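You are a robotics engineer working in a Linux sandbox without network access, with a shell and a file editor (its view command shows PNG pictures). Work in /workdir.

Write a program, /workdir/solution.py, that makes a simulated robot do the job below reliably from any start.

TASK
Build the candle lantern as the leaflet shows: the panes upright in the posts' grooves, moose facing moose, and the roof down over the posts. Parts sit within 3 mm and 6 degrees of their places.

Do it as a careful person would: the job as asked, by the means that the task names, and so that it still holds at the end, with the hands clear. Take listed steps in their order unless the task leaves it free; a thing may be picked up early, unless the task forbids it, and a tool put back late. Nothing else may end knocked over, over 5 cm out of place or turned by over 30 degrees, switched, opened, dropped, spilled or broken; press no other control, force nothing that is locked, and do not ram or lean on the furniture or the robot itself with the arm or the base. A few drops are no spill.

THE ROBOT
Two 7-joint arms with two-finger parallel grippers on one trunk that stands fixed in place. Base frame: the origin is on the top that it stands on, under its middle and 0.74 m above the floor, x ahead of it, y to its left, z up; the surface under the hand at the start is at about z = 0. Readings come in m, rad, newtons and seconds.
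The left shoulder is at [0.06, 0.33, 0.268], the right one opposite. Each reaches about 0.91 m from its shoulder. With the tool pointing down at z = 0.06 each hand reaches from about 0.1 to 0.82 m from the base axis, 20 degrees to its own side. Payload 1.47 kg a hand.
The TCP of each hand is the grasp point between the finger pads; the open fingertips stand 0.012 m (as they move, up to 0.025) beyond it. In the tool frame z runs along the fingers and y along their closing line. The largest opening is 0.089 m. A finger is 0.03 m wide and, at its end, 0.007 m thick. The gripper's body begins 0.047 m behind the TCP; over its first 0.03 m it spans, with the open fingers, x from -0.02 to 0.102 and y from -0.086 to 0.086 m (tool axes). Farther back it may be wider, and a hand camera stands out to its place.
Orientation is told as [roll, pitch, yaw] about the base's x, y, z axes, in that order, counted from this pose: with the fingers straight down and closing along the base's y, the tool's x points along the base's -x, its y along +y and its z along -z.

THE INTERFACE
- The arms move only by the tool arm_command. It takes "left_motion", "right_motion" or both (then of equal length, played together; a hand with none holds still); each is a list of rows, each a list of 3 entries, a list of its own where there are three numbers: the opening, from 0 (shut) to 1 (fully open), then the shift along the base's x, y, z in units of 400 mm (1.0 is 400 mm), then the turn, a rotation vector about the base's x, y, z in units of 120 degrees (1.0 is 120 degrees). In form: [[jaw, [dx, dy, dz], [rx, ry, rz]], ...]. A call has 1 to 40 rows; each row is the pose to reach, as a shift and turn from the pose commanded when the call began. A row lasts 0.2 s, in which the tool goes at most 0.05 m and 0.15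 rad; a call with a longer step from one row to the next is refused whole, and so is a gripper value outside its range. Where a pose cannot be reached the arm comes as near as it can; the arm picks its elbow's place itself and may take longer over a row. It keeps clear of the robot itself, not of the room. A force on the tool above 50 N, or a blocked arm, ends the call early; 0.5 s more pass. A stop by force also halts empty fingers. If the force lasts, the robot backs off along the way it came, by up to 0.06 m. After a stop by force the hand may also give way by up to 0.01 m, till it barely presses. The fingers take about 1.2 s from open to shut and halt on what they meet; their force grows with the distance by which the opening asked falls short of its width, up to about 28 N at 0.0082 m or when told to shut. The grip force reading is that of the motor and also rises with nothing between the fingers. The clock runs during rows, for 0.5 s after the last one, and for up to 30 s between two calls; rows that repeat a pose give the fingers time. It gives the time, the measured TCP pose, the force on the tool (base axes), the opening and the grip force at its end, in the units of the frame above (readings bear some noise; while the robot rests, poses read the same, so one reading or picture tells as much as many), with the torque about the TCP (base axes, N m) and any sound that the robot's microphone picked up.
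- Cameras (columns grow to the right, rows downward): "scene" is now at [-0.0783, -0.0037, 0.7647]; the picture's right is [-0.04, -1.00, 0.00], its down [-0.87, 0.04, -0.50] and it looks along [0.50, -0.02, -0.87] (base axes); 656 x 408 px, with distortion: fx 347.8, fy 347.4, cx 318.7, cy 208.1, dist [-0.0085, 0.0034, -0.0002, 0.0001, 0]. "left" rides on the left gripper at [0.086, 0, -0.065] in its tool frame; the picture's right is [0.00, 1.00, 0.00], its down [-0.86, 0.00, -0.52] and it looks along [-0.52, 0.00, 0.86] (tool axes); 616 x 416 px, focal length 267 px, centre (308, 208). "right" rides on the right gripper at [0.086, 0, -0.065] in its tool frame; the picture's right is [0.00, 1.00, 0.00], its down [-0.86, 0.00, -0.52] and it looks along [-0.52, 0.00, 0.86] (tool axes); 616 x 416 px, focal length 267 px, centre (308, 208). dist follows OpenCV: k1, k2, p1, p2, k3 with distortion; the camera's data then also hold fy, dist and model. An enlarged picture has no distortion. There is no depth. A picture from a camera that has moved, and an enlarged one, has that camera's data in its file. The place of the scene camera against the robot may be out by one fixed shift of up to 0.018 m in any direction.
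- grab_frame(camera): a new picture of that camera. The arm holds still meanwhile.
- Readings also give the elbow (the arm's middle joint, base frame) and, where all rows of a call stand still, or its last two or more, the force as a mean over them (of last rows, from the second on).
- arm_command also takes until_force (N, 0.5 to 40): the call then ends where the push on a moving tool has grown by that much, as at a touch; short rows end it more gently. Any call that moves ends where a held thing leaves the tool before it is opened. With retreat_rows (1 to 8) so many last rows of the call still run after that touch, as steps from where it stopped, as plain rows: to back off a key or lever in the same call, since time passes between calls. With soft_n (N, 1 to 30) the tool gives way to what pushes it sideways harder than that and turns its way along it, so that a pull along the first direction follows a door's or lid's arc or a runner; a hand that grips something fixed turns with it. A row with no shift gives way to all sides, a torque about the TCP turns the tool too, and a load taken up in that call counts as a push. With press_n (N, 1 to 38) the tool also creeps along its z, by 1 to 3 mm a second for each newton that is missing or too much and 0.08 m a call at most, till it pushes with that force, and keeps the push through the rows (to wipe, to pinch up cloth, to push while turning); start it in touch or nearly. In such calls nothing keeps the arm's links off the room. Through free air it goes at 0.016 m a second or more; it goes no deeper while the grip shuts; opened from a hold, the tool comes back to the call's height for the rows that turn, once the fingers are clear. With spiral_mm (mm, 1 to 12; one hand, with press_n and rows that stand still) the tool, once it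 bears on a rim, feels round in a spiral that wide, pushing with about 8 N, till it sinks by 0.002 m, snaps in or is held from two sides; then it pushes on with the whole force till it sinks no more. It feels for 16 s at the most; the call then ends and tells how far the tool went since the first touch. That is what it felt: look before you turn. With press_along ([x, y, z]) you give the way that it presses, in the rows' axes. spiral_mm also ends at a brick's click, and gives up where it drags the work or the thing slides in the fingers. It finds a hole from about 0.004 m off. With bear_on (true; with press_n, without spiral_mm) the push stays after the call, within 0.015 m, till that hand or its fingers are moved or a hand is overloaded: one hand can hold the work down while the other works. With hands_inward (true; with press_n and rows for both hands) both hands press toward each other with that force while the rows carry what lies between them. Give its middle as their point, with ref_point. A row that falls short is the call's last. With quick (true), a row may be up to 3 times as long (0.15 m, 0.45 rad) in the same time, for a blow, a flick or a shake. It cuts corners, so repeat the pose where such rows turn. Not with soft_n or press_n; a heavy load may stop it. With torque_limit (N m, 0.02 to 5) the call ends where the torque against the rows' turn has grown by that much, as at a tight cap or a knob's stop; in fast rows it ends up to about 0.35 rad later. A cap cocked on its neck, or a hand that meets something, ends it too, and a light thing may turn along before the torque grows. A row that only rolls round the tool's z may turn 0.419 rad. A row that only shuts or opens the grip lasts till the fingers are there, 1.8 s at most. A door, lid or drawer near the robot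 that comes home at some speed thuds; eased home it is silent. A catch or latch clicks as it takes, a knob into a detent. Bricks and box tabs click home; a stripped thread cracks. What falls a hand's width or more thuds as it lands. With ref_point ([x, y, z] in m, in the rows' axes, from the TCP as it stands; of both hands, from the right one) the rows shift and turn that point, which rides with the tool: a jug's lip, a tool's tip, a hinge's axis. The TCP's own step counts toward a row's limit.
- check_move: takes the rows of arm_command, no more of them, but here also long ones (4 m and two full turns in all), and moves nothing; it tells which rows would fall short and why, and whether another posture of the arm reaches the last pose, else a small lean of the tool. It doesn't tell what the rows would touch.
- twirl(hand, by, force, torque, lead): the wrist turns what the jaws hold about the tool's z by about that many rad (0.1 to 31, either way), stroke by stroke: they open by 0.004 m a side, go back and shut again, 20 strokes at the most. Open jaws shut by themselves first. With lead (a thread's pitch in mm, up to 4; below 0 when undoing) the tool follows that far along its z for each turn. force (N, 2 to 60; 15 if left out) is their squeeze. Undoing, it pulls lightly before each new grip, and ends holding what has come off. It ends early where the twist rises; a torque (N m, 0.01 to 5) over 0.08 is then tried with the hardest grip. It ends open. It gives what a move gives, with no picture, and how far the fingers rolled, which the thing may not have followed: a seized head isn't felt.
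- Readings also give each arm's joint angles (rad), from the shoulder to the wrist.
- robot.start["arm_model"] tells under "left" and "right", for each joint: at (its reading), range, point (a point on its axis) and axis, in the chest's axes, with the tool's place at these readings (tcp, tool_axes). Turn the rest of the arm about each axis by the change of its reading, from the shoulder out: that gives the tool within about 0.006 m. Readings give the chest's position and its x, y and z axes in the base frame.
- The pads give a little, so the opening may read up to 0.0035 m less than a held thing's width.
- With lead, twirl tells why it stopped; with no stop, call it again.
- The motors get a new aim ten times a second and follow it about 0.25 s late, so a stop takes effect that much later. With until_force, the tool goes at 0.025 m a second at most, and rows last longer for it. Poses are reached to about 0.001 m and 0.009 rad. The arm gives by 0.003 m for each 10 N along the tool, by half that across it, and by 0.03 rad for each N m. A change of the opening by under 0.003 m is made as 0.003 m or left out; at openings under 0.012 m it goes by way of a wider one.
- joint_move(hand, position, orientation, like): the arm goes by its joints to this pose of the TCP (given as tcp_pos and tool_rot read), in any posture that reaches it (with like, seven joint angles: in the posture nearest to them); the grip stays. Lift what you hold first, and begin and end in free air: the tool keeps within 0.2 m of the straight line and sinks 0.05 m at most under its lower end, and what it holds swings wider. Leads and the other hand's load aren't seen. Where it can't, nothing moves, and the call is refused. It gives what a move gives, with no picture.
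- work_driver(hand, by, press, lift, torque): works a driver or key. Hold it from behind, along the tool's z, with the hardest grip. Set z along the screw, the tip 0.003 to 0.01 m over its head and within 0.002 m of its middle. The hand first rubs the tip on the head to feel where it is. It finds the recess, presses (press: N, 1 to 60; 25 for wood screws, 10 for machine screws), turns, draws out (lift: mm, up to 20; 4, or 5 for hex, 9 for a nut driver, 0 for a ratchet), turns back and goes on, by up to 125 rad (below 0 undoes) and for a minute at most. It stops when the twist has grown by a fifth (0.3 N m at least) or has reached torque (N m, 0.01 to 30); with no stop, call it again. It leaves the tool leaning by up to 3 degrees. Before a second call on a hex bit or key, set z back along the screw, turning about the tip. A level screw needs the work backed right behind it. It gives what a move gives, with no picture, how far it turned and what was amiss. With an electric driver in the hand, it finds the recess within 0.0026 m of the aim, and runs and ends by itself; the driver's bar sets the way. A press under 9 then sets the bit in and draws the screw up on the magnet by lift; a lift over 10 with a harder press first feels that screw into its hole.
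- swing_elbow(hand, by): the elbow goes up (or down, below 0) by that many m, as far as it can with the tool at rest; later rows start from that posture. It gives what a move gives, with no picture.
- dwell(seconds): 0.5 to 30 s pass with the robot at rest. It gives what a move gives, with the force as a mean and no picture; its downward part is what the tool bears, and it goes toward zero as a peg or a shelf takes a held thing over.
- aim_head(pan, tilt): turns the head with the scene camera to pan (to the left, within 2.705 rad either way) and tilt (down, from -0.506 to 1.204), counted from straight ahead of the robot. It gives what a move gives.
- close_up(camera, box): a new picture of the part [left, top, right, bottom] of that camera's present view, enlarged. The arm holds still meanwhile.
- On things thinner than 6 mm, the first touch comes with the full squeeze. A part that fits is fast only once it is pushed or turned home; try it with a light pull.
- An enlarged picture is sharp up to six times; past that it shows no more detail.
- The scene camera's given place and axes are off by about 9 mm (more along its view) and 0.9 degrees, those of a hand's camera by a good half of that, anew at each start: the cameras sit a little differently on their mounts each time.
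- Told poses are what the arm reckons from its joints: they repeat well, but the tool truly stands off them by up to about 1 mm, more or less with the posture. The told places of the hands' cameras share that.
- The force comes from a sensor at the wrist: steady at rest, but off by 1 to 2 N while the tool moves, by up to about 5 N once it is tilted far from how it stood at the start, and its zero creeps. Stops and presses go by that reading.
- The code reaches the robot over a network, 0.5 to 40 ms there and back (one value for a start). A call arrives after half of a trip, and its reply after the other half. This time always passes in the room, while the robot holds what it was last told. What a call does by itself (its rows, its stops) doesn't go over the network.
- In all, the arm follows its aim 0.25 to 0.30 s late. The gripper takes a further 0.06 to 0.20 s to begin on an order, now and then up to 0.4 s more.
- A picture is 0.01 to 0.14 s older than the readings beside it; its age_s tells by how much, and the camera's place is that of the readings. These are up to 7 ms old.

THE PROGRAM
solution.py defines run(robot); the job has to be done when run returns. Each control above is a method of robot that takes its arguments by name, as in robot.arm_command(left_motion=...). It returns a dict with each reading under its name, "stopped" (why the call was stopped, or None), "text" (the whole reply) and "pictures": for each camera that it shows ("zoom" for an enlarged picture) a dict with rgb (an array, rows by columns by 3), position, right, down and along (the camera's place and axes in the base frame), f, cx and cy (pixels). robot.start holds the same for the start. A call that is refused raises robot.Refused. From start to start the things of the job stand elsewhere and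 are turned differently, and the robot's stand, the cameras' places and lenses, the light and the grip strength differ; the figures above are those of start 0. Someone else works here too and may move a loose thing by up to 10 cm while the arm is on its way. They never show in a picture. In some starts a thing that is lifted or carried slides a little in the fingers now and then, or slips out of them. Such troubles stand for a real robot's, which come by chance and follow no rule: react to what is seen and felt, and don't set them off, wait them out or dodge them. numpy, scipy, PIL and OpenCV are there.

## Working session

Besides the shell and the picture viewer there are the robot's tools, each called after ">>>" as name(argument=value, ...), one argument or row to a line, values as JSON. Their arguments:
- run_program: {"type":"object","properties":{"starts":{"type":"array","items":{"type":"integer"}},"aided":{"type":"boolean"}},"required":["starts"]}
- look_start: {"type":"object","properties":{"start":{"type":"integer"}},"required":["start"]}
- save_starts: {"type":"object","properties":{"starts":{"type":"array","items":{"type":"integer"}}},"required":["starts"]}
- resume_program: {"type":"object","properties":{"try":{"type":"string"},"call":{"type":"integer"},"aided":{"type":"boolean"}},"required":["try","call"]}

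Start 0 reads:
t: 0.0
left_tcp_pos: [0.379, 0.0987, 0.3114]
left_tool_rot: [0.0, 0.0, 0.0]
left_force: [0.0, 0.0, 0.0]
left_ft_torque: [0.0, 0.0, 0.0]
left_grip_width: 0.0888
left_gripper_force: 0.1
left_joint angles: [0.77, -0.291, -0.124, 2.098, -0.035, 1.333, -2.484]
left_elbow: [0.0401, 0.358, 0.564]
right_tcp_pos: [0.4529, -0.2113, 0.2637]
right_tool_rot: [0.0, 0.0, -0.002]
right_force: [0.0, 0.0, 0.0]
right_ft_torque: [0.0, 0.0, 0.0]
right_grip_width: 0.0888
right_gripper_force: 0.0
right_joint angles: [1.634, -0.6, -1.098, 2.138, -0.543, 1.342, -2.386]
right_elbow: [0.116, -0.4731, 0.523]
chest position: [-0.0001, -0.0002, 0.2681]
chest axes: [[1.0, -0.0002, 0.0], [0.0002, 1.0, 0.0], [0.0, 0.0, 1.0]]
head pan, tilt: [-0.045, 1.049]
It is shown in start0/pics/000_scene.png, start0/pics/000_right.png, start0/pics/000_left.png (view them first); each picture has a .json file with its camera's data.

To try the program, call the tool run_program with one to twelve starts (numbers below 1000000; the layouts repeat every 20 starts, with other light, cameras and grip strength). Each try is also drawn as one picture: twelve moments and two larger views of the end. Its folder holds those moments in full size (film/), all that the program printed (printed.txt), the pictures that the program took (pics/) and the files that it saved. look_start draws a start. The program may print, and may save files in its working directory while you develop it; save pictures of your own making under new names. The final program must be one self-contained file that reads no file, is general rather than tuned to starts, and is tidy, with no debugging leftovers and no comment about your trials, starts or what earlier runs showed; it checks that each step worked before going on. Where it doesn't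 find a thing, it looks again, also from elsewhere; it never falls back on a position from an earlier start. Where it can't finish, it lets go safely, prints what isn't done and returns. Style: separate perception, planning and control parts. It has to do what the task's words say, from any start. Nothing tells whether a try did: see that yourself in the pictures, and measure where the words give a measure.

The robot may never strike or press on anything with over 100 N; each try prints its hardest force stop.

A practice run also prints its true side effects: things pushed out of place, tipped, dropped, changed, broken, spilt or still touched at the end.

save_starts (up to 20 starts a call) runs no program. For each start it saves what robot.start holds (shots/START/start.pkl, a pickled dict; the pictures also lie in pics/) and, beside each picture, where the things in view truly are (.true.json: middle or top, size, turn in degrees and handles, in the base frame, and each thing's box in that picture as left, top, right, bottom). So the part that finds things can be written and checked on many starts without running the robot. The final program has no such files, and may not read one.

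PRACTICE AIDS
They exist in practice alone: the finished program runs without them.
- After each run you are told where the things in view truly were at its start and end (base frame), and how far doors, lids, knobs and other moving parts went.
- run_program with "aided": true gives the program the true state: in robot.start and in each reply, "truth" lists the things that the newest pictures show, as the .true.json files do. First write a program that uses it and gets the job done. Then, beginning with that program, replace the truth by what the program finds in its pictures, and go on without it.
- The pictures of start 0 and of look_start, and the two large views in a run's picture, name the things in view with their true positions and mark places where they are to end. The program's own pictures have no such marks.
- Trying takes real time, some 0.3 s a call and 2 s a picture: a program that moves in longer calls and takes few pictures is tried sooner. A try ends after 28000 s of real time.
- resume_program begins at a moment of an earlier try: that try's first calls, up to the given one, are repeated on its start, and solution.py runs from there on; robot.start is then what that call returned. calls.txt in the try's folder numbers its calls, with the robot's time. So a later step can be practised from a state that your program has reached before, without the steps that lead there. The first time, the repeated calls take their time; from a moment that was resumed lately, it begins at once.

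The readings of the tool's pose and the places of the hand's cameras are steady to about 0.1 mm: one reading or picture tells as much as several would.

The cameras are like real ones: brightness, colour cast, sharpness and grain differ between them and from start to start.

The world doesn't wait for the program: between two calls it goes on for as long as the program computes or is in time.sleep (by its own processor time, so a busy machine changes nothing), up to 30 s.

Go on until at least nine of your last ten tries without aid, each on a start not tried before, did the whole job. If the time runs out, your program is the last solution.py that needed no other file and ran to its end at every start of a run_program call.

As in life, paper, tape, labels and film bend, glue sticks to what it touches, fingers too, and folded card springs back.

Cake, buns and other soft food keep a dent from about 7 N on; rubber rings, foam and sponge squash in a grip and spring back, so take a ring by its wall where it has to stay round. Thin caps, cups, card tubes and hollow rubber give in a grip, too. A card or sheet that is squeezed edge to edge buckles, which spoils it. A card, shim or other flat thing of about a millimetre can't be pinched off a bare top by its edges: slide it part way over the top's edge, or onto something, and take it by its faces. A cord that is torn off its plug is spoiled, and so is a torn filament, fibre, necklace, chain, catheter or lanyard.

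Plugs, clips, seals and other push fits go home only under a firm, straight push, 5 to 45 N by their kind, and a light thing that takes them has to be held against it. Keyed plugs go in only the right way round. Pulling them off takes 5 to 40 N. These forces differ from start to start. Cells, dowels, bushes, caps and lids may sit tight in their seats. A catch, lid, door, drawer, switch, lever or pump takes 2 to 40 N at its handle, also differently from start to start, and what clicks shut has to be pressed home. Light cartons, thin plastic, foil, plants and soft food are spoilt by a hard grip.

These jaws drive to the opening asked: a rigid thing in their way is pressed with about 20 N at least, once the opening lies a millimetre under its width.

```bash
cd /workdir; ls -laR . | head -50; cat start0/pics/*.json; nproc; python3 -V; pip list 2>/dev/null
```

```text
.:
total 16
drwxr-xr-x  4 agent agent 4096 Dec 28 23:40 .
drwxr-xr-x 22 root  root  4096 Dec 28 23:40 ..
drwxr-xr-x  2 agent agent 4096 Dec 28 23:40 pics
drwxr-xr-x  3 agent agent 4096 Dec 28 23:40 start0

./pics:
total 8
drwxr-xr-x 2 agent agent 4096 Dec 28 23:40 .
drwxr-xr-x 4 agent agent 4096 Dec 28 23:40 ..

./start0:
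total 12
drwxr-xr-x 3 agent agent 4096 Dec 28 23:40 .
drwxr-xr-x 4 agent agent 4096 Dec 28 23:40 ..
drwxr-xr-x 2 agent agent 4096 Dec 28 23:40 pics

./start0/pics:
total 1124
drwxr-xr-x 2 agent agent   4096 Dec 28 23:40 .
drwxr-xr-x 3 agent agent   4096 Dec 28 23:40 ..
-rw-r--r-- 1 agent agent    197 Jan  1  1970 000_left.json
-rw-r--r-- 1 agent agent 344068 Jan  1  1970 000_left.png
-rw-r--r-- 1 agent agent    196 Jan  1  1970 000_right.json
-rw-r--r-- 1 agent agent 373676 Jan  1  1970 000_right.png
-rw-r--r-- 1 agent agent    279 Jan  1  1970 000_scene.json
-rw-r--r-- 1 agent agent 402129 Jan  1  1970 000_scene.png
{"position": [0.2927, 0.0985, 0.3762], "right": [0.0012, 1.0, -0.0015], "down": [0.8562, -0.0003, 0.5167], "along": [0.5167, -0.0019, -0.8562], "f": 267.2, "cx": 308.0, "cy": 208.0, "age_s": 0.049}{"position": [0.3673, -0.2104, 0.3291], "right": [0.0027, 1.0, -0.0007], "down": [0.8557, -0.002, 0.5176], "along": [0.5176, -0.002, -0.8557], "f": 267.2, "cx": 308.0, "cy": 208.0, "age_s": 0.048}{"position": [-0.0783, -0.0037, 0.7647], "right": [-0.0448, -0.999, 0.0], "down": [-0.8663, 0.0388, -0.4979], "along": [0.4974, -0.0223, -0.8672], "f": 347.8, "cx": 318.7, "cy": 208.1, "fy": 347.4, "dist": [-0.0085, 0.0034, -0.0002, 0.0001, 0], "model": "radial", "age_s": 0.047}2
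Python 3.13.15
```

View /workdir/start0/pics/000_scene.png

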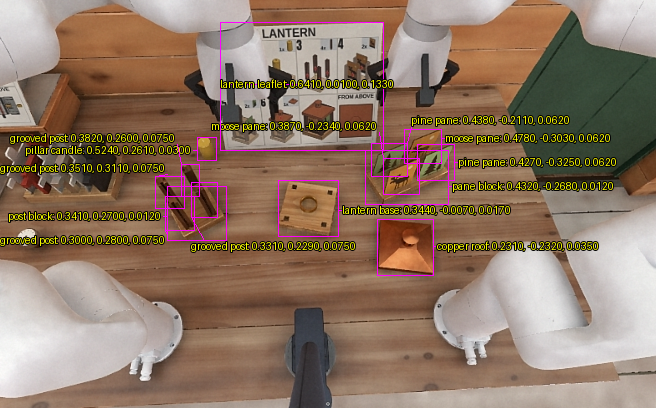

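View /workdir/start0/pics/000_right.png

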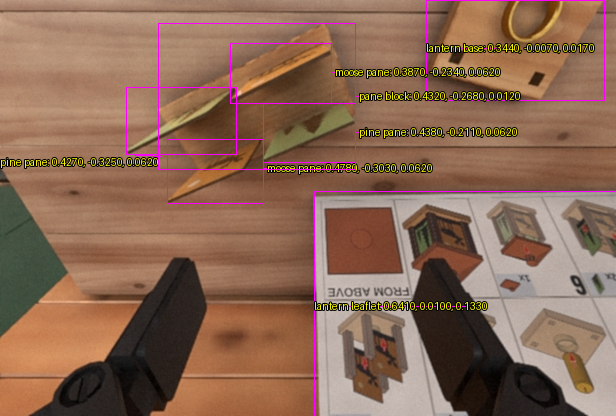

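View /workdir/start0/pics/000_left.png

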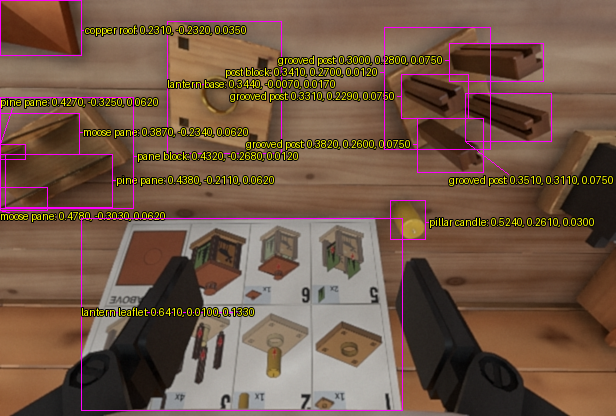

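>>> save_starts(
  starts=[0,1,2,3,4,5,6,7,8,9],
)

```text
shots/0: start.pkl, pics/000_scene.true.json, pics/000_right.true.json, pics/000_left.true.json
shots/1: start.pkl, pics/000_scene.true.json, pics/000_right.true.json, pics/000_left.true.json
shots/2: start.pkl, pics/000_scene.true.json, pics/000_right.true.json, pics/000_left.true.json
shots/3: start.pkl, pics/000_scene.true.json, pics/000_right.true.json, pics/000_left.true.json
shots/4: start.pkl, pics/000_scene.true.json, pics/000_right.true.json, pics/000_left.true.json
shots/5: start.pkl, pics/000_scene.true.json, pics/000_right.true.json, pics/000_left.true.json
shots/6: start.pkl, pics/000_scene.true.json, pics/000_right.true.json, pics/000_left.true.json
shots/7: start.pkl, pics/000_scene.true.json, pics/000_right.true.json, pics/000_left.true.json
shots/8: start.pkl, pics/000_scene.true.json, pics/000_right.true.json, pics/000_left.true.json
shots/9: start.pkl, pics/000_scene.true.json, pics/000_right.true.json, pics/000_left.true.json
```

```bash
cd /workdir; cat > solution.py <<'EOF'
import numpy as np, pickle
from PIL import Image
def run(robot):
    s = robot.start
    print({k:v for k,v in s.items() if k not in ('pictures',)})
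    r = robot.close_up(camera='scene', box=[215,15,390,155])
    print(r.keys(), r['text'])
    r = robot.close_up(camera='scene', box=[140,130,250,250])
    r = robot.close_up(camera='scene', box=[350,120,470,215])
    r = robot.close_up(camera='scene', box=[265,170,355,245])
    r = robot.close_up(camera='scene', box=[360,205,450,285])
    r = robot.close_up(camera='left', box=[80,210,410,416])
EOF
```

```text
(no output)
```

>>> run_program(
  starts=[0],
  aided=true,
)

```text
start 0: the program ran to its end; ended at 0 s after 6 calls; force stops 0; side effects: none; picture: runs/002_start0/film.png
truly, at the start (base frame, m): lantern base middle [0.344, -0.007, 0.017], turned 77.0 degrees; pillar candle middle [0.524, 0.261, 0.03], turned 84.0 degrees; grooved post middle [0.3, 0.28, 0.075], turned -59.0 degrees; grooved post middle [0.351, 0.311, 0.075], turned 31.0 degrees; grooved post middle [0.331, 0.229, 0.075], turned 31.0 degrees; grooved post middle [0.382, 0.26, 0.075], turned -149.0 degrees; moose pane middle [0.387, -0.234, 0.062], turned -66.0 degrees; pine pane middle [0.427, -0.325, 0.062], turned -66.0 degrees; moose pane middle [0.478, -0.303, 0.062], turned -66.0 degrees; pine pane middle [0.438, -0.211, 0.062], turned -66.0 degrees; copper roof middle [0.231, -0.232, 0.035], turned 81.0 degrees; pane block middle [0.432, -0.268, 0.012], turned -66.0 degrees; lantern leaflet middle [0.641, 0.01, 0.133], turned -89.0 degrees; post block middle [0.341, 0.27, 0.012], turned -59.0 degrees
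truly, at the end (base frame, m): lantern base middle [0.344, -0.007, 0.017], turned 77.0 degrees; pillar candle middle [0.524, 0.261, 0.03], turned 84.0 degrees; grooved post middle [0.3, 0.28, 0.075], turned -59.0 degrees; grooved post middle [0.351, 0.311, 0.075], turned 31.0 degrees; grooved post middle [0.331, 0.229, 0.075], turned 31.0 degrees; grooved post middle [0.382, 0.26, 0.075], turned -149.0 degrees; moose pane middle [0.387, -0.234, 0.062], turned -66.0 degrees; pine pane middle [0.427, -0.325, 0.062], turned -66.0 degrees; moose pane middle [0.478, -0.303, 0.062], turned -66.0 degrees; pine pane middle [0.438, -0.211, 0.062], turned -66.0 degrees; copper roof middle [0.231, -0.232, 0.035], turned 81.0 degrees; pane block middle [0.432, -0.268, 0.012], turned -66.0 degrees; lantern leaflet middle [0.641, 0.01, 0.133], turned -89.0 degrees; post block middle [0.341, 0.27, 0.012], turned -59.0 degrees
112], 'yaw': -66.0, 'tilt': 2, 'foot_top_z': [0.006, 0.118]}, {'name': 'pine pane', 'centre': [0.438, -0.211, 0.062], 'size': [0.081, 0.003, 0.112], 'yaw': -66.0, 'tilt': 2, 'foot_top_z': [0.006, 0.118]}, {'name': 'copper roof', 'centre': [0.231, -0.232, 0.035], 'size': [0.123, 0.123, 0.07], 'yaw': 81.0, 'tilt': 0, 'foot_top_z': [0.0, 0.07]}, {'name': 'pane block', 'centre': [0.432, -0.268, 0.012], 'size': [0.2, 0.092, 0.024], 'yaw': -66.0, 'tilt': 0, 'foot_top_z': [0.0, 0.024]}, {'name': 'lantern leaflet', 'centre': [0.641, 0.01, 0.133], 'size': [0.42, 0.193, 0.265], 'yaw': -89.0, 'tilt': 0, 'foot_top_z': [0.0, 0.265]}, {'name': 'post block', 'centre': [0.341, 0.27, 0.012], 'size': [0.104, 0.104, 0.024], 'yaw': -59.0, 'tilt': 0, 'foot_top_z': [0.0, 0.024]}], 'arm_model': {'left': {'at': [0.76899, -0.29147, -0.12339, 2.09806, -0.0356, 1.33308, -2.48291], 'range':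 [[-3.05433, 3.05433], [-2.02458, 2.05949], [-3.05433, 3.05433], [-0.05236, 3.15905], [-3.05433, 3.05433], [-1.65806, 3.10669], [-3.05433, 3.05433]], 'point': [[0.06, 0.33, 0.0], [0.06, 0.33, 0.0], [-0.0005, 0.3886, 0.2807], [0.0399, 0.3585, 0.2956], [0.3191, 0.1456, 0.2903], [0.3191, 0.1456, 0.2903], [0.3791, 0.099, 0.1933]], 'axis': [[0.0, 0.0, -1.0], [0.6955, 0.7186, 0.0], [0.2065, -0.1998, -0.9578], [0.6055, 0.7951, -0.0354], [-0.7681, 0.5954, 0.2355], [0.6125, 0.7905, -0.0008], [0.0005, 0.0006, 1.0]], 'slides': [False, False, False, False, False, False, False], 'tcp': [0.379, 0.0989, 0.0435], 'tool_axes': [[-1.0, 0.0006, 0.0005], [0.0006, 1.0, -0.0006], [-0.0005, -0.0006, -1.0]]}, 'right': {'at': [1.6338, -0.60074, -1.09746, 2.13785, -0.54315, 1.34251, -2.38569], 'range': [[-3.05433, 3.05433], [-2.02458, 2.05949], [-3.05433, 3.05433], [-0.05236, 3.15905], [-3.05433, 3.05433], [-1.65806, 3.10669], [-3.05433, 3.05433]], 'point': [[0.06, -0.33, 0.0], [0.06, -0.33, 0.0], [0.0704, -0.4953, 0.2417], [0.1158, -0.4726, 0.2553], [0.3974, -0.2632, 0.2426], [0.3974, -0.2632, 0.2426], [0.4529, -0.2112, 0.1456]], 'axis': [[0.0, 0.0, 1.0], [-0.998, -0.0629, 0.0], [0.0355, -0.5641, 0.825], [-0.5011, 0.7042, 0.5031], [0.7102, 0.6668, -0.2259], [-0.6845, 0.729, -0.0005], [0.0007, 0.0, -1.0]], 'slides': [False, False, False, False, False, False, False], 'tcp': [0.453, -0.2112, -0.0042], 'tool_axes': [[-1.0, 0.002, -0.0007], [0.002, 1.0, 0.0], [0.0007, 0.0, -1.0]]}}}
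dict_keys(['stopped', 'text', '2.93 times; it has an f, cx and cy of its own', 'truth', 'pictures']) 2.93 times; it has an f, cx and cy of its own
```

```bash
cd /workdir; ls -R runs; cat runs/002_start0/calls.txt; head -c 6000 runs/002_start0/printed.txt; cat shots/0/pics/000_scene.true.json
```

```text
runs:
002_start0

runs/002_start0:
calls.txt
film
film.png
pics
printed.txt
solution.py

runs/002_start0/film:
00_0s.png
01_0s.png
02_0s.png
03_0s.png
04_0s.png
05_0s.png
06_0s.png
07_0s.png
08_0s.png
09_0s.png
10_0s.png
11_0s.png

runs/002_start0/pics:
000_left.json
000_left.png
000_right.json
000_right.png
000_scene.json
000_scene.png
001_zoom.json
001_zoom.png
002_zoom.json
002_zoom.png
003_zoom.json
003_zoom.png
004_zoom.json
004_zoom.png
005_zoom.json
005_zoom.png
006_zoom.json
006_zoom.png
1 0.0 s close_up
2 0.1 s close_up
3 0.1 s close_up
4 0.1 s close_up
5 0.1 s close_up
6 0.1 s close_up
{'stopped': None, 'text': 't: 0.0\nleft_tcp_pos: [0.379, 0.0987, 0.3114]\nleft_tool_rot: [0.0, 0.0, 0.0]\nleft_force: [0.0, 0.0, 0.0]\nleft_ft_torque: [0.0, 0.0, 0.0]\nleft_grip_width: 0.0888\nleft_gripper_force: 0.1\nleft_joint angles: [0.77, -0.291, -0.124, 2.098, -0.035, 1.333, -2.484]\nleft_elbow: [0.0401, 0.358, 0.564]\nright_tcp_pos: [0.4529, -0.2113, 0.2637]\nright_tool_rot: [0.0, 0.0, -0.002]\nright_force: [0.0, 0.0, 0.0]\nright_ft_torque: [0.0, 0.0, 0.0]\nright_grip_width: 0.0888\nright_gripper_force: 0.0\nright_joint angles: [1.634, -0.6, -1.098, 2.138, -0.543, 1.342, -2.386]\nright_elbow: [0.116, -0.4731, 0.523]\nchest position: [-0.0001, -0.0002, 0.2681]\nchest axes: [[1.0, -0.0002, 0.0], [0.0002, 1.0, 0.0], [0.0, 0.0, 1.0]]\nhead pan, tilt: [-0.045, 1.049]', 't': 0.0, 'left_tcp_pos': [0.379, 0.0987, 0.3114], 'left_tool_rot': [0.0, 0.0, 0.0], 'left_force': [0.0, 0.0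, 0.0], 'left_ft_torque': [0.0, 0.0, 0.0], 'left_grip_width': 0.0888, 'left_gripper_force': 0.1, 'left_joint angles': [0.77, -0.291, -0.124, 2.098, -0.035, 1.333, -2.484], 'left_elbow': [0.0401, 0.358, 0.564], 'right_tcp_pos': [0.4529, -0.2113, 0.2637], 'right_tool_rot': [0.0, 0.0, -0.002], 'right_force': [0.0, 0.0, 0.0], 'right_ft_torque': [0.0, 0.0, 0.0], 'right_grip_width': 0.0888, 'right_gripper_force': 0.0, 'right_joint angles': [1.634, -0.6, -1.098, 2.138, -0.543, 1.342, -2.386], 'right_elbow': [0.116, -0.4731, 0.523], 'chest position': [-0.0001, -0.0002, 0.2681], 'chest axes': [[1.0, -0.0002, 0.0], [0.0002, 1.0, 0.0], [0.0, 0.0, 1.0]], 'head pan, tilt': [-0.045, 1.049], 'truth': [{'name': 'lantern base', 'centre': [0.344, -0.007, 0.017], 'size': [0.128, 0.128, 0.034], 'yaw': 77.0, 'tilt': 0, 'foot_top_z': [0.0, 0.034]}, {'name': 'pillar candle', 'centre': [0.524, 0.261, 0.03], 'size': [0.036, 0.036, 0.06], 'yaw': 84.0, 'tilt': 0, 'foot_top_z': [0.0, 0.06]}, {'name': 'grooved post', 'centre': [0.3, 0.28, 0.075], 'size': [0.02, 0.02, 0.129], 'yaw': -59.0, 'tilt': 0, 'foot_top_z': [0.01, 0.139]}, {'name': 'grooved post', 'centre': [0.351, 0.311, 0.075], 'size': [0.02, 0.02, 0.129], 'yaw': 31.0, 'tilt': 0, 'foot_top_z': [0.01, 0.139]}, {'name': 'grooved post', 'centre': [0.331, 0.229, 0.075], 'size': [0.02, 0.02, 0.129], 'yaw': 31.0, 'tilt': 0, 'foot_top_z': [0.01, 0.139]}, {'name': 'grooved post', 'centre': [0.382, 0.26, 0.075], 'size': [0.02, 0.02, 0.129], 'yaw': -149.0, 'tilt': 0, 'foot_top_z': [0.01, 0.139]}, {'name': 'moose pane', 'centre': [0.387, -0.234, 0.062], 'size': [0.081, 0.003, 0.112], 'yaw': -66.0, 'tilt': 2, 'foot_top_z': [0.006, 0.118]}, {'name': 'pine pane', 'centre': [0.427, -0.325, 0.062], 'size': [0.081, 0.003, 0.112], 'yaw': -66.0, 'tilt': 2, 'foot_top_z':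 [0.006, 0.118]}, {'name': 'moose pane', 'centre': [0.478, -0.303, 0.062], 'size': [0.081, 0.003, 0.112], 'yaw': -66.0, 'tilt': 2, 'foot_top_z': [0.006, 0.118]}, {'name': 'pine pane', 'centre': [0.438, -0.211, 0.062], 'size': [0.081, 0.003, 0.112], 'yaw': -66.0, 'tilt': 2, 'foot_top_z': [0.006, 0.118]}, {'name': 'copper roof', 'centre': [0.231, -0.232, 0.035], 'size': [0.123, 0.123, 0.07], 'yaw': 81.0, 'tilt': 0, 'foot_top_z': [0.0, 0.07]}, {'name': 'pane block', 'centre': [0.432, -0.268, 0.012], 'size': [0.2, 0.092, 0.024], 'yaw': -66.0, 'tilt': 0, 'foot_top_z': [0.0, 0.024]}, {'name': 'lantern leaflet', 'centre': [0.641, 0.01, 0.133], 'size': [0.42, 0.193, 0.265], 'yaw': -89.0, 'tilt': 0, 'foot_top_z': [0.0, 0.265]}, {'name': 'post block', 'centre': [0.341, 0.27, 0.012], 'size': [0.104, 0.104, 0.024], 'yaw': -59.0, 'tilt': 0, 'foot_top_z': [0.0, 0.024]}], 'arm_model': {'left': {'at': [0.76899, -0.29147, -0.12339, 2.09806, -0.0356, 1.33308, -2.48291], 'range': [[-3.05433, 3.05433], [-2.02458, 2.05949], [-3.05433, 3.05433], [-0.05236, 3.15905], [-3.05433, 3.05433], [-1.65806, 3.10669], [-3.05433, 3.05433]], 'point': [[0.06, 0.33, 0.0], [0.06, 0.33, 0.0], [-0.0005, 0.3886, 0.2807], [0.0399, 0.3585, 0.2956], [0.3191, 0.1456, 0.2903], [0.3191, 0.1456, 0.2903], [0.3791, 0.099, 0.1933]], 'axis': [[0.0, 0.0, -1.0], [0.6955, 0.7186, 0.0], [0.2065, -0.1998, -0.9578], [0.6055, 0.7951, -0.0354], [-0.7681, 0.5954, 0.2355], [0.6125, 0.7905, -0.0008], [0.0005, 0.0006, 1.0]], 'slides': [False, False, False, False, False, False, False], 'tcp': [0.379, 0.0989, 0.0435], 'tool_axes': [[-1.0, 0.0006, 0.0005], [0.0006, 1.0, -0.0006], [-0.0005, -0.0006, -1.0]]}, 'right': {'at': [1.6338, -0.60074, -1.09746, 2.13785, -0.54315, 1.34251, -2.38569], 'range': [[-3.05433, 3.05433], [-2.02458, 2.05949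], [-3.05433, 3.05433], [-0.05236, 3.15905], [-3.05433, 3.05433], [-1.65806, 3.10669], [-3.05433, 3.05433]], 'point': [[0.06, -0.33, 0.0], [0.06, -0.33, 0.0], [0.0704, -0.4953, 0.2417], [0.1158, -0.4726, 0.2553], [0.3974, -0.2632, 0.2426], [0.3974, -0.2632, 0.2426], [0.4529, -0.2112, 0.1456]], 'axis': [[0.0, 0.0, 1.0], [-0.998, -0.0629, 0.0], [0.0355, -0.5641, 0.825], [-0.5011, 0.7042, 0.5031], [0.7102, 0.6668, -0.2259], [-0.6845, 0.729, -0.0005], [0.0007, 0.0, -1.0]], 'slides': [False, False, False, False, False, False, False], 'tcp': [0.453, -0.2112, -0.0042], 'tool_axes': [[-1.0, 0.002, -0.0007], [0.002, 1.0, 0.0], [0.0007, 0.0, -1.0]]}}}
dict_keys(['stopped', 'text', '2.93 times; it has an f, cx and cy of its own', 'truth', 'pictures']) 2.93 times; it has an f, cx and cy of its own
{"time_s": 0.0, "things": [{"name": "lantern base", "centre": [0.344, -0.007, 0.017], "size": [0.128, 0.128, 0.034], "yaw": 77.0, "tilt": 0, "foot_top_z": [0.0, 0.034], "box": [278, 180, 338, 236]}, {"name": "pillar candle", "centre": [0.524, 0.261, 0.03], "size": [0.036, 0.036, 0.06], "yaw": 84.0, "tilt": 0, "foot_top_z": [0.0, 0.06], "box": [197, 137, 216, 160]}, {"name": "grooved post", "centre": [0.3, 0.28, 0.075], "size": [0.02, 0.02, 0.129], "yaw": -59.0, "tilt": 0, "foot_top_z": [0.01, 0.139], "box": [165, 196, 194, 230]}, {"name": "grooved post", "centre": [0.351, 0.311, 0.075], "size": [0.02, 0.02, 0.129], "yaw": 31.0, "tilt": 0, "foot_top_z": [0.01, 0.139], "box": [155, 176, 184, 208]}, {"name": "grooved post", "centre": [0.331, 0.229, 0.075], "size": [0.02, 0.02, 0.129], "yaw": 31.0, "tilt": 0, "foot_top_z": [0.01, 0.139], "box": [191, 182, 217, 217]}, {"name": "grooved post", "centre": [0.382, 0.26, 0.075], "size": [0.02, 0.02, 0.129], "yaw": -149.0, "tilt": 0, "foot_top_z": [0.01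, 0.139], "box": [181, 164, 199, 196]}, {"name": "moose pane", "centre": [0.387, -0.234, 0.062], "size": [0.081, 0.003, 0.112], "yaw": -66.0, "tilt": 2, "foot_top_z": [0.006, 0.118], "box": [383, 158, 419, 194]}, {"name": "pine pane", "centre": [0.427, -0.325, 0.062], "size": [0.081, 0.003, 0.112], "yaw": -66.0, "tilt": 2, "foot_top_z": [0.006, 0.118], "box": [417, 144, 454, 180]}, {"name": "moose pane", "centre": [0.478, -0.303, 0.062], "size": [0.081, 0.003, 0.112], "yaw": -66.0, "tilt": 2, "foot_top_z": [0.006, 0.118], "box": [404, 129, 441, 163]}, {"name": "pine pane", "centre": [0.438, -0.211, 0.062], "size": [0.081, 0.003, 0.112], "yaw": -66.0, "tilt": 2, "foot_top_z": [0.006, 0.118], "box": [371, 143, 407, 176]}, {"name": "copper roof", "centre": [0.231, -0.232, 0.035], "size": [0.123, 0.123, 0.07], "yaw": 81.0, "tilt": 0, "foot_top_z": [0.0, 0.07], "box": [377, 219, 433, 275]}, {"name": "pane block", "centre": [0.432, -0.268, 0.012], "size": [0.2, 0.092, 0.024], "yaw": -66.0, "tilt": 0, "foot_top_z": [0.0, 0.024], "box": [365, 150, 448, 204]}, {"name": "lantern leaflet", "centre": [0.641, 0.01, 0.133], "size": [0.42, 0.193, 0.265], "yaw": -89.0, "tilt": 0, "foot_top_z": [0.0, 0.265], "box": [220, 22, 383, 150]}, {"name": "post block", "centre": [0.341, 0.27, 0.012], "size": [0.104, 0.104, 0.024], "yaw": -59.0, "tilt": 0, "foot_top_z": [0.0, 0.024], "box": [167, 186, 226, 240]}]}
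```

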